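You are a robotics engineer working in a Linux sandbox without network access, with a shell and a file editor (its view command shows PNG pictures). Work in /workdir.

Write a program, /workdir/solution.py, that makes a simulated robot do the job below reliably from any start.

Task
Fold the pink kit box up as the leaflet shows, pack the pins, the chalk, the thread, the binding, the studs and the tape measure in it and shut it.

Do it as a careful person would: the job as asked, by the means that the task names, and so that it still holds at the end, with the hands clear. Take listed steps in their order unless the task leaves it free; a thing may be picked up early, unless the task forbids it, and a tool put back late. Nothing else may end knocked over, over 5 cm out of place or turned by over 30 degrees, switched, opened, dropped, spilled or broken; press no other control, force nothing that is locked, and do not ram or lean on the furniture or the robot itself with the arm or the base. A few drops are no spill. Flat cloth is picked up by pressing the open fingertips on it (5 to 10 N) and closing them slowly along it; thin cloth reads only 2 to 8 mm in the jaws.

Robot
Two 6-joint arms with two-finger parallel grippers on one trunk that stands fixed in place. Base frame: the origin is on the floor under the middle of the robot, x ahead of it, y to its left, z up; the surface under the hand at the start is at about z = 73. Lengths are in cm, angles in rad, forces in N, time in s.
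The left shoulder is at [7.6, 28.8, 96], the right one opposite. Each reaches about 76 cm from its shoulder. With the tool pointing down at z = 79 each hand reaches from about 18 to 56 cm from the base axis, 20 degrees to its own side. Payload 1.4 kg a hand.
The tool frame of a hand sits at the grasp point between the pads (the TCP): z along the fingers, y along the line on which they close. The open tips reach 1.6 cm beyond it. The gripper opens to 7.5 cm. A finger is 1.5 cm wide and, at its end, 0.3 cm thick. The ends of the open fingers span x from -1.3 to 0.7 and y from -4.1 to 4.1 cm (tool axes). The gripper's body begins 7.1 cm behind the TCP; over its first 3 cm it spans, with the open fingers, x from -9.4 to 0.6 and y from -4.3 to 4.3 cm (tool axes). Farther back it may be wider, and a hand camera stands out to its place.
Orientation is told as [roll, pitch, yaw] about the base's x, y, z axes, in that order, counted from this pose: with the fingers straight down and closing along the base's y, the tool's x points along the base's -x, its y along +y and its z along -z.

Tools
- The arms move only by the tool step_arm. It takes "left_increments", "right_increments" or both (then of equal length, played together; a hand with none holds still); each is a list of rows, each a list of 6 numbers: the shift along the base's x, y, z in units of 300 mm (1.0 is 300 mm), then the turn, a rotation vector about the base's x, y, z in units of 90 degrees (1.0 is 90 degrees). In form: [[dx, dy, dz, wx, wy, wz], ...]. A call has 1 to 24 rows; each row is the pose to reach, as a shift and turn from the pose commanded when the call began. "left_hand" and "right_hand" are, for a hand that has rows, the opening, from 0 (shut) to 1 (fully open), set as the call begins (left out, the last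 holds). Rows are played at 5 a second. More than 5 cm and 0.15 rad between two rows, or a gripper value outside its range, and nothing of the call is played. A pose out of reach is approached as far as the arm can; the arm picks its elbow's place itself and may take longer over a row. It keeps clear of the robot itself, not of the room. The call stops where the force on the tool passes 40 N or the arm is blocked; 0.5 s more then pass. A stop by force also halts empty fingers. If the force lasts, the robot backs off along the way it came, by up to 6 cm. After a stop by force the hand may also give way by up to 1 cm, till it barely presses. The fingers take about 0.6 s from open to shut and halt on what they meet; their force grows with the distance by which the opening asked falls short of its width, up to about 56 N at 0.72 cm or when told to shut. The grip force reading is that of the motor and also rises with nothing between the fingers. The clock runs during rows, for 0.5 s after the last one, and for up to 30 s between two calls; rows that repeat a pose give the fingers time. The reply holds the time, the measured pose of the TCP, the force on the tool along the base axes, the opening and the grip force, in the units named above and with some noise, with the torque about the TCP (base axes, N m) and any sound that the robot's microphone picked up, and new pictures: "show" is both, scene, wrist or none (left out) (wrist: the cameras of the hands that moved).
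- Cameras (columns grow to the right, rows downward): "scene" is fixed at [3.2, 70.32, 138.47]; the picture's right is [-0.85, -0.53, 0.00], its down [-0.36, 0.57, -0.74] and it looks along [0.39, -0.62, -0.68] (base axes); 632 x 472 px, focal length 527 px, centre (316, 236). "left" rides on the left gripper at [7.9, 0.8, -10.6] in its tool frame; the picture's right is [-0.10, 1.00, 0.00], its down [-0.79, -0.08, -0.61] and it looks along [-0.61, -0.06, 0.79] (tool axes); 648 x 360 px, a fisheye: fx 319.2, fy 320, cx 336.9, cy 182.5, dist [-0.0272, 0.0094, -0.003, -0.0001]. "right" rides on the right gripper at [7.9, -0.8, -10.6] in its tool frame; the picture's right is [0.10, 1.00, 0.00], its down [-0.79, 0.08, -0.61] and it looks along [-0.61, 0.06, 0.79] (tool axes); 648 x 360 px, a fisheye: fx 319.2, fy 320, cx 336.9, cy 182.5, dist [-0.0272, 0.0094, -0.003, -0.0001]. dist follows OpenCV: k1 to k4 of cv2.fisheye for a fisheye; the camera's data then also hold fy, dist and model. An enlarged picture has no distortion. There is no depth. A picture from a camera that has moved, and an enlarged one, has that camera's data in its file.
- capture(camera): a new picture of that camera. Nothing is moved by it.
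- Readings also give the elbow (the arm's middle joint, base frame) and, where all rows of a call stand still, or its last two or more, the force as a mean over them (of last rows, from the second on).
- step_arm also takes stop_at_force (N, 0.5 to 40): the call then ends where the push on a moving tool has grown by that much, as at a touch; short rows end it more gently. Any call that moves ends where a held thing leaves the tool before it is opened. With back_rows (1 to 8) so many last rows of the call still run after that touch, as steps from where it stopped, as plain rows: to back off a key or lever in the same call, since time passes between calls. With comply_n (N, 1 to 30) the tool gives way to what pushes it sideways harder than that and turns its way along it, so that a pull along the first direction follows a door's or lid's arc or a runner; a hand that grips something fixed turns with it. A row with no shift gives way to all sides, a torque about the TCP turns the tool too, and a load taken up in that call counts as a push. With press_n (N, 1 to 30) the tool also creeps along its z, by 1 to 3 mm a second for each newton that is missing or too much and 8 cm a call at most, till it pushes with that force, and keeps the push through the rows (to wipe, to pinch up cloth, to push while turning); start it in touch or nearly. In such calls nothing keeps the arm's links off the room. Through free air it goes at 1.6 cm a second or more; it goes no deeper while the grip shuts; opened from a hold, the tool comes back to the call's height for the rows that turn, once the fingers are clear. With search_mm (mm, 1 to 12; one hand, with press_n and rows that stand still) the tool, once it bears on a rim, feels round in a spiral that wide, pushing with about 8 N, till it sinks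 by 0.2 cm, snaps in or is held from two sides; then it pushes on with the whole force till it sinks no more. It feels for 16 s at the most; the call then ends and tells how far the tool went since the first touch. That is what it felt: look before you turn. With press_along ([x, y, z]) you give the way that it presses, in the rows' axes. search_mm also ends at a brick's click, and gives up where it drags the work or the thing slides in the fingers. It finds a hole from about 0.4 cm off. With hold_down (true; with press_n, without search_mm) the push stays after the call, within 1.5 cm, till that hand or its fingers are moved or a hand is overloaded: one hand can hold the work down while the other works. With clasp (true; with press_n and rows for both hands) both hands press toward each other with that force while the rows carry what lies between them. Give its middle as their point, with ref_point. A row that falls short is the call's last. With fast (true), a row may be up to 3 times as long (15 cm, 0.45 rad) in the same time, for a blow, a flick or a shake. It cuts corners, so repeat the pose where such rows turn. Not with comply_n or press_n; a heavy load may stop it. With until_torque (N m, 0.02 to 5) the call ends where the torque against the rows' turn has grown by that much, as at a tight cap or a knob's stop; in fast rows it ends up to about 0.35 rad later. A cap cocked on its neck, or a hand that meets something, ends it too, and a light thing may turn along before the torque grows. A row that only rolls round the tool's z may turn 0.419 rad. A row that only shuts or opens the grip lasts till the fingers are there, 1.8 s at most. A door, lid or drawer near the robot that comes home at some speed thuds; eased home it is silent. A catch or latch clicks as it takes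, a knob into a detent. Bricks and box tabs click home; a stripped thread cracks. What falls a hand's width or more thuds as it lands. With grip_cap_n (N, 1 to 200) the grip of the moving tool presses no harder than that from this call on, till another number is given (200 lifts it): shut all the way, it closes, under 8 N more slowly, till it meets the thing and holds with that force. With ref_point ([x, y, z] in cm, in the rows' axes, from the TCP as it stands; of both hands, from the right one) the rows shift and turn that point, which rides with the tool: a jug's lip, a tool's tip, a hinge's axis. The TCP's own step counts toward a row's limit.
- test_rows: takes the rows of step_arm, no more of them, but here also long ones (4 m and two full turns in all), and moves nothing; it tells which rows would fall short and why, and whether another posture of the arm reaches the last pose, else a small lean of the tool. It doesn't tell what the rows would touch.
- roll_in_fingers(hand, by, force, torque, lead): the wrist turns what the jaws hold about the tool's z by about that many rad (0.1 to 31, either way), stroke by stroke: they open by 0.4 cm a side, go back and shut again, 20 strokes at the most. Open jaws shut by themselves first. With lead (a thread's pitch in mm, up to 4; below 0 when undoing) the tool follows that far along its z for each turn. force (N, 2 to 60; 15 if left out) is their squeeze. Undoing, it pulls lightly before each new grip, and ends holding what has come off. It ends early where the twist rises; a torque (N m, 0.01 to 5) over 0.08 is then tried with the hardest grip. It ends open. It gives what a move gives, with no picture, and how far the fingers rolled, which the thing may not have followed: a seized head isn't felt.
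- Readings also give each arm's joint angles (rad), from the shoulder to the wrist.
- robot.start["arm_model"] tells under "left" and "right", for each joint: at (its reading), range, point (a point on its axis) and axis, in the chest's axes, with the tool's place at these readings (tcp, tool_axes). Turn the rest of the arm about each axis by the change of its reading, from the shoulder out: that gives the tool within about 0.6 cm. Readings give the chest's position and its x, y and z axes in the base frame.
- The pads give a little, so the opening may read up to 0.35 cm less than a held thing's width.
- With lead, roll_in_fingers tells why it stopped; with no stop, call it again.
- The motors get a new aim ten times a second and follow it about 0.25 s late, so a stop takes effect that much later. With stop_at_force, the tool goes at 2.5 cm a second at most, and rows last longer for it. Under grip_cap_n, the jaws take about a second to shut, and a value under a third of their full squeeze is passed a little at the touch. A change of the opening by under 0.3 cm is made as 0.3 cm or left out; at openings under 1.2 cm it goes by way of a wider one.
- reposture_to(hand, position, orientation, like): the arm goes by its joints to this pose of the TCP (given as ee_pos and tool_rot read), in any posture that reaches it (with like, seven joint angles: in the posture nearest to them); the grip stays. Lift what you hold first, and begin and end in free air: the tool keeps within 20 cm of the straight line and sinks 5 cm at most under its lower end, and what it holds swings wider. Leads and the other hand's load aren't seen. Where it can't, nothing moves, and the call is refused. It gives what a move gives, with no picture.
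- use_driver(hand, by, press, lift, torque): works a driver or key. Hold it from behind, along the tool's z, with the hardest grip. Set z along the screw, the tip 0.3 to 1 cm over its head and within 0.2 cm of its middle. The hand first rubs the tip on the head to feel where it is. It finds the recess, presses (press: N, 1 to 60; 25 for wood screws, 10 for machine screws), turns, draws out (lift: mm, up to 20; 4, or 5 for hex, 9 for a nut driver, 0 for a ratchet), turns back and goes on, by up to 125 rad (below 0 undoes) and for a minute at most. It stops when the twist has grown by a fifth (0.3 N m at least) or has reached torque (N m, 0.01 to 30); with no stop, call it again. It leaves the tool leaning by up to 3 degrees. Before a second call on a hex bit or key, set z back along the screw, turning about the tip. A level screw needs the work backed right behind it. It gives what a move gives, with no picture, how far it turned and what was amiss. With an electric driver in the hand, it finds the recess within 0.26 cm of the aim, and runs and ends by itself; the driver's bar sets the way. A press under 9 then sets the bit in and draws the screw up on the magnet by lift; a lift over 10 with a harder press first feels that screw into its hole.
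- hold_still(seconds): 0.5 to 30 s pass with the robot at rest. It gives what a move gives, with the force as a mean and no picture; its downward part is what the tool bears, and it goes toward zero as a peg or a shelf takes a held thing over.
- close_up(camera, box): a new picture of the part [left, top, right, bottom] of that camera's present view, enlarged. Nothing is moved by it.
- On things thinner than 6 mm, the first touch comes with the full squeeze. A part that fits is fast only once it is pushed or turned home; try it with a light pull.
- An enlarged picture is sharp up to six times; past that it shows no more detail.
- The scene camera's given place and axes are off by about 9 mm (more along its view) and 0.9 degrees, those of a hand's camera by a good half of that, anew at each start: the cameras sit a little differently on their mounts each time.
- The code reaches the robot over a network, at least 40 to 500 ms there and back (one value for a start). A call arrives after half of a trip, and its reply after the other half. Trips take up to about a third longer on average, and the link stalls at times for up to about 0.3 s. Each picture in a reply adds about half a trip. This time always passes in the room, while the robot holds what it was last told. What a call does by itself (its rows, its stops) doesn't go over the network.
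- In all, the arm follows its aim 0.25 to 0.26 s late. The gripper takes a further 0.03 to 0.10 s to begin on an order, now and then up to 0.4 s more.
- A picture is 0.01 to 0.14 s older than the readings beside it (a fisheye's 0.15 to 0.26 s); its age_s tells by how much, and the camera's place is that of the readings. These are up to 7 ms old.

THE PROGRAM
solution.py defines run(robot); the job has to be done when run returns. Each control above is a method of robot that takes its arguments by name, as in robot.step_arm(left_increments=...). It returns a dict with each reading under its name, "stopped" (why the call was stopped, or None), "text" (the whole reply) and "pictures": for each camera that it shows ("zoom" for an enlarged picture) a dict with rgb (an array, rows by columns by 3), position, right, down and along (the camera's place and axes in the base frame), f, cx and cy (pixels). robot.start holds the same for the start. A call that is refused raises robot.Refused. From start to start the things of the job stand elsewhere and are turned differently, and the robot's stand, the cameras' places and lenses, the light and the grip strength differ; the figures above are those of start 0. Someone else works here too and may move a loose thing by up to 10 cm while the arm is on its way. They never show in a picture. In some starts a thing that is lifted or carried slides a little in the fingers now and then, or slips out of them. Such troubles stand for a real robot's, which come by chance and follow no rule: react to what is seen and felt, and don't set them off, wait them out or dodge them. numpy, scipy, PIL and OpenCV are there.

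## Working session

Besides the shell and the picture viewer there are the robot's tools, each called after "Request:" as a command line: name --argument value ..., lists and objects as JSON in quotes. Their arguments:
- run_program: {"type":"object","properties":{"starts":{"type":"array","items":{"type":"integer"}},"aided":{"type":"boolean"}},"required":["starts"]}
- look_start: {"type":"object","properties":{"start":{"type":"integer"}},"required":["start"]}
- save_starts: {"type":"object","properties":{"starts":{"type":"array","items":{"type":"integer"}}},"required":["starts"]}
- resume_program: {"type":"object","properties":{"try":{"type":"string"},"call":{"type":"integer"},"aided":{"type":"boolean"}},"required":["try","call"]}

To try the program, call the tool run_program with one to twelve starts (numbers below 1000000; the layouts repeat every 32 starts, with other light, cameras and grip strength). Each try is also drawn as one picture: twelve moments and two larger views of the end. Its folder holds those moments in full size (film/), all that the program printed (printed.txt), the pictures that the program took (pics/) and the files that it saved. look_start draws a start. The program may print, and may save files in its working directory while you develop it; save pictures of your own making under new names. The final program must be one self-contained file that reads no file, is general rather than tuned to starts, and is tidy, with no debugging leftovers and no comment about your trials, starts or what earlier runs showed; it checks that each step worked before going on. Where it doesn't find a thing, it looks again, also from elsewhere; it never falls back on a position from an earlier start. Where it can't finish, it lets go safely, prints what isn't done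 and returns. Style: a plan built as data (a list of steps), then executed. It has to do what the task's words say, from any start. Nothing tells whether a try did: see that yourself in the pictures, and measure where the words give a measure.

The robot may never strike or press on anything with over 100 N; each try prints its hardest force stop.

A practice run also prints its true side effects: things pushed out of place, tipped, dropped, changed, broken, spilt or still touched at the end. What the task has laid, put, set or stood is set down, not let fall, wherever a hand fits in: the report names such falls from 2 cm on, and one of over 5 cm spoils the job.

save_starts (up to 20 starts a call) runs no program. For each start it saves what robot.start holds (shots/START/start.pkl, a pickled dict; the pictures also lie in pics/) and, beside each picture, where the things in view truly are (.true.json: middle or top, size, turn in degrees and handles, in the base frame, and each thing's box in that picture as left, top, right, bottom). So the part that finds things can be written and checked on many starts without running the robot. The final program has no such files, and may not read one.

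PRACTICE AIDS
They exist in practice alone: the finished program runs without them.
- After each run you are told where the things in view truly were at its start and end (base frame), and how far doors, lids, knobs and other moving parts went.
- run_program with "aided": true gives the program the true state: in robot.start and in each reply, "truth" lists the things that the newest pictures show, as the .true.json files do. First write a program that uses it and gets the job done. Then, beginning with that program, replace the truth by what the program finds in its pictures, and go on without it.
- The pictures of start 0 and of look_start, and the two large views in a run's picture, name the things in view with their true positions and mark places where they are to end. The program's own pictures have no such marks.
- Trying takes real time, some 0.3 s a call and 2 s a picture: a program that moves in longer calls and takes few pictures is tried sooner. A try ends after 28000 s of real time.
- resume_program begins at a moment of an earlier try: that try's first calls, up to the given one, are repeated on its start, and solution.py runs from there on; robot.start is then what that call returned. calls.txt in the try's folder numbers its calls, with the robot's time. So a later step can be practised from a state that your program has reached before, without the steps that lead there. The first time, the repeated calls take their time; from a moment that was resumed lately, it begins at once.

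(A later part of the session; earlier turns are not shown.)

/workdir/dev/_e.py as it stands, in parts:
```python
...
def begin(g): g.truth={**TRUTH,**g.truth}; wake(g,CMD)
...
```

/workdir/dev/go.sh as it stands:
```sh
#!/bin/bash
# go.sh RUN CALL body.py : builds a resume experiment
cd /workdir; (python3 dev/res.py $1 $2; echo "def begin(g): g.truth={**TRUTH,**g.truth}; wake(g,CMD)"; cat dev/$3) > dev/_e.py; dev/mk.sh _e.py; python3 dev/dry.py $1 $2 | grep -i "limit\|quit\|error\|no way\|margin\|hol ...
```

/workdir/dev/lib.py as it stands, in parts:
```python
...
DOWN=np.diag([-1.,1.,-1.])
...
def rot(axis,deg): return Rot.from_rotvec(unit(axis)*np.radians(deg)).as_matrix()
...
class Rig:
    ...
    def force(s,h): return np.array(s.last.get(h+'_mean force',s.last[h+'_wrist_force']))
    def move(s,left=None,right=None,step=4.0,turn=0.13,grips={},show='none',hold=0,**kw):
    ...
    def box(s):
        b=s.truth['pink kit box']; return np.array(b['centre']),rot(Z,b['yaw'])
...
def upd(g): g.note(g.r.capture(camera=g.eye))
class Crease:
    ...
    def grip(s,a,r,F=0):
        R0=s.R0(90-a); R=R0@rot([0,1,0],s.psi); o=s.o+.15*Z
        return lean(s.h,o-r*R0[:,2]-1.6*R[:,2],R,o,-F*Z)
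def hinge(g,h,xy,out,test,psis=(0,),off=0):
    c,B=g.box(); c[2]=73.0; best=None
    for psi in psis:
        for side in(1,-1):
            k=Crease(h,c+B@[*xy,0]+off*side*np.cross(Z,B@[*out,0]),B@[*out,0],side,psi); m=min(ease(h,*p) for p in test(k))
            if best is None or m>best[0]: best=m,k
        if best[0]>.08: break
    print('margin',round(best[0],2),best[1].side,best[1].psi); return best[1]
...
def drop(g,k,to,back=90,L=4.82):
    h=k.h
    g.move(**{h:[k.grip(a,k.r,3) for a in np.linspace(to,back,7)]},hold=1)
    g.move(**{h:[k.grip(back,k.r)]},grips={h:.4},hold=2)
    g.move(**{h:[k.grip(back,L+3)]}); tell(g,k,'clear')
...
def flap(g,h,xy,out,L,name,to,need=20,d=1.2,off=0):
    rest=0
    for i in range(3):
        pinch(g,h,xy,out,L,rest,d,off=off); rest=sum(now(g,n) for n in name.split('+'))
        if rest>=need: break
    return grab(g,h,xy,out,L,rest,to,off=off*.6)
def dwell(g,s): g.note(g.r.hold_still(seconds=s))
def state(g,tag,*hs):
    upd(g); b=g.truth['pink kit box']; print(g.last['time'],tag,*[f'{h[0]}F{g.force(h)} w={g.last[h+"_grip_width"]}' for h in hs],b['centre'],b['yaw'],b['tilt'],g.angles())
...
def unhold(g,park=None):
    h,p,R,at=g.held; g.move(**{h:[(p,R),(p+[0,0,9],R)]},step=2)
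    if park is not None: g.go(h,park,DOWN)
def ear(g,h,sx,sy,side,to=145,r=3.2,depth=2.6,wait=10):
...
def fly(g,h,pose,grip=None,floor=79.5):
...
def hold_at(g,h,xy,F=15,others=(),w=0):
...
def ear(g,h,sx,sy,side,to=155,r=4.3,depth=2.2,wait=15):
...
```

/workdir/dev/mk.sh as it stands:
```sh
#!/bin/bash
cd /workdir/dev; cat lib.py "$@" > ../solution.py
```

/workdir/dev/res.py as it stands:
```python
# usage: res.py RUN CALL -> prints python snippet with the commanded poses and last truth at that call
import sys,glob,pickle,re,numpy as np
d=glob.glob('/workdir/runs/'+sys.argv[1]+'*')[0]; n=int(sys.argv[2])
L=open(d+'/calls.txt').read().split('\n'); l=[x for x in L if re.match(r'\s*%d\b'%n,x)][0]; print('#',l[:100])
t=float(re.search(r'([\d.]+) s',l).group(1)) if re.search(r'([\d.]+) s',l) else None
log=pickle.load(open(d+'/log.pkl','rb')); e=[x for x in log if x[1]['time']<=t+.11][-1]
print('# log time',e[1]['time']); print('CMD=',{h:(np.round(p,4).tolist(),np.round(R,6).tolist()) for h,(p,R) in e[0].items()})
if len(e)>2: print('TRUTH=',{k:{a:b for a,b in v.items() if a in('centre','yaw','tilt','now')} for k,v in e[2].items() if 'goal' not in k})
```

Request:
resume_program --try "038_start28" --call 185 --aided true

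```text
start 28: the program ran to its end; ended at 426 s after 41 calls; force stops 0; side effects: none; picture: runs/043_start28/film.png
truly, at the start (base frame, cm): pink kit box middle [32.7, 8.0, 73.1], turned -87.0 degrees; pins middle [40.3, -15.1, 74.8], turned -32.0 degrees; pink kit box inside top [32.9, 8.1, 73.3], turned -87.0 degrees; chalk middle [42.8, -28.0, 74.7], turned -42.0 degrees; thread middle [29.7, -29.7, 74.8], turned -28.0 degrees; binding middle [37.5, -35.3, 74.8], turned -39.0 degrees; studs middle [48.1, -20.7, 74.8], turned -36.0 degrees; tape measure middle [35.2, -22.5, 74.8], turned -36.0 degrees; pink kit box front wall middle [22.2, 7.4, 73.1], turned to -0.0 degrees (shut 90.0, open 0.0); pink kit box right front ear middle [22.8, -5.6, 73.1], turned to -0.0 degrees (shut 90.0, open 0.0); small work board middle [38.9, -25.2, 73.4], turned -36.0 degrees; pink kit box right side middle [33.5, -5.0, 73.1], turned to 0.0 degrees (shut 90.0, open 0.0); pink kit box wall top middle [19.4, 7.3, 73.1], turned to -0.0 degrees (shut 90.0, open 0.0); pink kit box inner wall middle [16.7, 7.1, 73.1], turned to -0.0 degrees (shut 90.0, open 0.0); pink kit box back wall middle [43.3, 8.7, 73.1], turned to -0.0 degrees (shut 90.0, open 0.0); pink kit box right back ear middle [44.0, -4.4, 73.1], turned to 0.0 degrees (shut 90.0, open 0.0)
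truly, at the end (base frame, cm): pink kit box middle [39.3, 25.2, 73.1], turned -170.0 degrees; pins middle [40.3, -15.1, 74.8], turned -32.0 degrees; pink kit box inside top [39.4, 25.1, 73.3], turned -170.0 degrees; chalk middle [42.8, -28.0, 74.7], turned -42.0 degrees; thread middle [29.7, -29.7, 74.8], turned -28.0 degrees; binding middle [37.5, -35.3, 74.8], turned -39.0 degrees; studs middle [48.1, -20.7, 74.8], turned -36.0 degrees; tape measure middle [35.2, -22.5, 74.8], turned -36.0 degrees; pink kit box wall top middle [38.0, 33.0, 78.0], turned to 79.3 degrees (shut 90.0, open 0.0); pink kit box inner wall middle [38.1, 32.6, 75.7], turned to 99.7 degrees (shut 90.0, open 0.0); pink kit box right front ear middle [30.3, 31.6, 75.6], turned to 89.6 degrees (shut 90.0, open 0.0); pink kit box front wall middle [37.9, 33.3, 75.6], turned to 89.5 degrees (shut 90.0, open 0.0); pink kit box back wall middle [41.1, 14.8, 73.2], turned to 0.0 degrees (shut 90.0, open 0.0); pink kit box right side middle [28.8, 23.4, 75.6], turned to 88.8 degrees (shut 90.0, open 0.0); pink kit box right back ear middle [30.2, 13.0, 75.5], turned to -7.8 degrees (shut 90.0, open 0.0); pink kit box left side middle [49.9, 27.0, 75.6], turned to 88.8 degrees (shut 90.0, open 0.0)
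truly, parts that move: pink kit box front wall turns from 90 (shut) to 0 (open) degrees: -0 at the start, -0 to 90.6 on the way, 89.5 at the end; pink kit box right front ear turns from 90 (shut) to 0 (open) degrees: -0 at the start, -0 to 90.1 on the way, 89.6 at the end; pink kit box right side turns from 90 (shut) to 0 (open) degrees: 0 at the start, 0 to 88.8 on the way, 88.8 at the end; pink kit box wall top turns from 90 (shut) to 0 (open) degrees: -0 at the start, -1.5 to 80.7 on the way, 79.3 at the end; pink kit box inner wall turns from 90 (shut) to 0 (open) degrees: -0 at the start, -0 to 128.4 on the way, 99.7 at the end; pink kit box back wall turns from 90 (shut) to 0 (open) degrees: -0 at the start, -0 to 0.1 on the way, 0 at the end; pink kit box right back ear turns from 90 (shut) to 0 (open) degrees: 0 at the start, -7.8 to 0 on the way, -7.8 at the end; pink kit box left side turns from 90 (shut) to 0 (open) degrees: 85.7 at the start, 85.7 to 88.8 on the way, 88.8 at the end
wake [array([-0.03,  0.16,  0.03]), array([-2.61, -4.55, -6.69])]
382.2 push u=-1.61 v=7.70 t=-2 w=3.87 G=0.1 Fo=4.2 Fz=1.0 | [39.4, 25.2] -170.0 rs=86 fw=90 wt=8 iw=34 ls=86
384.2 flat u=-2.56 v=5.30 t=-1 w=3.91 G=0.1 Fo=0.2 Fz=6.6 | [39.4, 25.2] -170.0 rs=86 fw=90 wt=15 iw=79 ls=86
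386.3 close u=-2.35 v=4.02 t=-0 w=3.41 G=0.3 Fo=0.2 Fz=7.0 | [39.4, 25.2] -170.0 rs=86 fw=90 wt=15 iw=107 ls=86
388.0 close u=-2.12 v=3.15 t=-1 w=2.72 G=0.9 Fo=-0.1 Fz=6.3 | [39.4, 25.2] -170.0 rs=86 fw=89 wt=13 iw=122 ls=86
389.8 close u=-1.48 v=3.05 t=-0 w=2.02 G=14.7 Fo=-0.7 Fz=12.2 | [39.4, 25.2] -170.0 rs=86 fw=90 wt=17 iw=128 ls=86
392.5 close u=-0.64 v=3.02 t=1 w=1.0 G=49.6 Fo=0.1 Fz=10.4 | [39.4, 25.2] -170.0 rs=87 fw=91 wt=46 iw=125 ls=87
394.1 eased u=-0.63 v=3.07 t=1 w=1.02 G=14.5 Fo=-0.1 Fz=1.9 | [39.4, 25.2] -170.0 rs=88 fw=90 wt=49 iw=123 ls=87
395.8 pitched u=-0.49 v=3.11 t=1 w=0.98 G=12.9 Fo=0.2 Fz=0.2 | [39.4, 25.2] -170.0 rs=88 fw=90 wt=51 iw=122 ls=87
401.2 press20 12 u=-0.53 v=2.03 t=0 w=0.96 G=11.9 Fo=0.1 Fz=18.1 | [39.3, 25.2] -170.0 rs=88 fw=90 wt=57 iw=120 ls=88
405.2 press28 8 u=-0.55 v=1.84 t=0 w=0.94 G=10.4 Fo=0.4 Fz=25.3 | [39.3, 25.2] -170.0 rs=88 fw=90 wt=60 iw=119 ls=88
408.7 press31 8 u=-0.47 v=1.69 t=0 w=0.93 G=9.7 Fo=0.3 Fz=27.9 | [39.3, 25.2] -170.0 rs=88 fw=90 wt=62 iw=117 ls=88
   >> heard: click, click
412.1 press31 5 u=-0.50 v=1.53 t=0 w=0.97 G=7.2 Fo=0.4 Fz=27.8 | [39.3, 25.2] -170.0 rs=89 fw=90 wt=81 iw=100 ls=89
415.4 press31 14 u=-0.48 v=1.52 t=0 w=0.95 G=13.8 Fo=0.4 Fz=28.1 | [39.3, 25.2] -170.0 rs=89 fw=90 wt=81 iw=100 ls=89
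418.8 press31 8 u=-0.49 v=1.54 t=0 w=0.96 G=10.5 Fo=0.2 Fz=28.0 | [39.3, 25.2] -170.0 rs=89 fw=90 wt=81 iw=100 ls=89
420.1 up u=-0.54 v=2.11 t=0 w=0.95 G=10.2 Fo=0.5 Fz=-0.8 | [39.3, 25.2] -170.0 rs=89 fw=90 wt=81 iw=100 ls=89
421.8 open u=-1.58 v=2.12 t=0 w=2.95 G=0.1 Fo=0.5 Fz=-2.1 | [39.3, 25.2] -170.0 rs=89 fw=90 wt=79 iw=100 ls=89
423.0 done u=-1.77 v=6.79 t=0 w=2.95 G=0.0 Fo=-0.4 Fz=-2.3 | [39.3, 25.2] -170.0 rs=89 fw=90 wt=79 iw=100 ls=89
425.7 end [39.3, 25.2, 73.1] -170.0 0 rs=89 fw=90 wt=79 iw=100 ls=89
```

```bash
cd /workdir
tail -2 runs/043*/calls.txt; cat >> dev/lib.py <<'E'
def slide(g,h,xy,out,c1,yaw1,a=90,r=2.4):
    upd(g); c,B=g.box(); c[2]=73; y0=g.truth['pink kit box']['yaw']; y0+=360*round((yaw1-y0)/360)
    def way(k):
        W=[]
        for s in np.linspace(0,1,12):
            Bs=rot(Z,y0+s*(yaw1-y0)); W.append(Crease(h,c+s*(np.r_[c1,73]-c)+Bs@[*xy,0],Bs@[*out,0],k.side,k.psi).grip(a,r))
        return W
    k=hinge(g,h,xy,out,way,(0,10,-10,20,-20,30,-30)); W=way(k)
    fly(g,h,(W[0][0]+5*Z,W[0][1]),.45); g.move(**{h:[W[0]]},step=1.5); g.move(**{h:[W[0]]},grips={h:0},grip_cap_n=40,hold=4)
    g.move(**{h:W},step=2,hold=2); g.move(**{h:[W[-1]]},grips={h:.4},hold=2); g.move(**{h:[(W[-1][0]+6*Z,W[-1][1])]}); state(g,'slid',h)
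E
cat > dev/e21.py <<'E'
def main(g):
    begin(g); g.only=('back ear','lid','back wall')
    hold_at(g,'right',(0,26),12,[(np.array([33,16,77.]),DOWN),(np.array([46,18,77.]),DOWN)])
    ear(g,'left',1,1,89,r=4.0); ear(g,'left',-1,1,89,r=4.0)
    unhold(g); fly(g,'right',(np.array([28,-30,92.]),DOWN))
    slide(g,'left',(10.65,3),(1,0),(56,27),-265,89)
    for s,n in((-1,'left'),(1,'right')):
        k=flap(g,'left',(s*10.2,22),(s,0),4.0,n+' lid wing',157,d=1.0); dwell(g,20); state(g,'dwelt'); drop(g,k,157,92,4.0)
E
dev/go.sh 043 226 e21.py
```

```text
225 425.7 s step_arm
226 426.0 s capture
holder [ 1.45  0.   15.    0.  ]
margin 0.51 side -1
margin 0.09 side 1
margin 0.08 1 0
margin -0.1 -1 0
NO WAY left
QUIT
cpu 1.5
```

```bash
cd /workdir; ls dev; wc -l dev/*.py
```

```text
_e.py
blank.npy
dry.py
e1.py
e10.py
e11.py
e12.py
e13.py
e14.py
e15.py
e16.py
e17.py
e18.py
e19.py
e2.py
e20.py
e21.py
e3.py
e4.py
e5.py
e6.py
e7.py
e8.py
e9.py
go.sh
lib.py
lib_old.py
mk.sh
r1.py
r2.py
r3.py
r4.py
res.py
t1.py
t2.py
t3.py
t4.py
t_ik.py
tile.py
vis.py
   13 dev/_e.py
   19 dev/dry.py
   13 dev/e1.py
   15 dev/e10.py
    4 dev/e11.py
   12 dev/e12.py
   15 dev/e13.py
    7 dev/e14.py
    8 dev/e15.py
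   17 dev/e16.py
   11 dev/e17.py
   11 dev/e18.py
   10 dev/e19.py
   15 dev/e2.py
    5 dev/e20.py
    8 dev/e21.py
   17 dev/e3.py
    8 dev/e4.py
   16 dev/e5.py
   12 dev/e6.py
   17 dev/e7.py
    8 dev/e8.py
    6 dev/e9.py
  359 dev/lib.py
  245 dev/lib_old.py
   15 dev/r1.py
    8 dev/r2.py
   33 dev/r3.py
   13 dev/r4.py
    8 dev/res.py
    7 dev/t1.py
   17 dev/t2.py
   25 dev/t3.py
   27 dev/t4.py
    8 dev/t_ik.py
   16 dev/tile.py
   27 dev/vis.py
 1075 total
```

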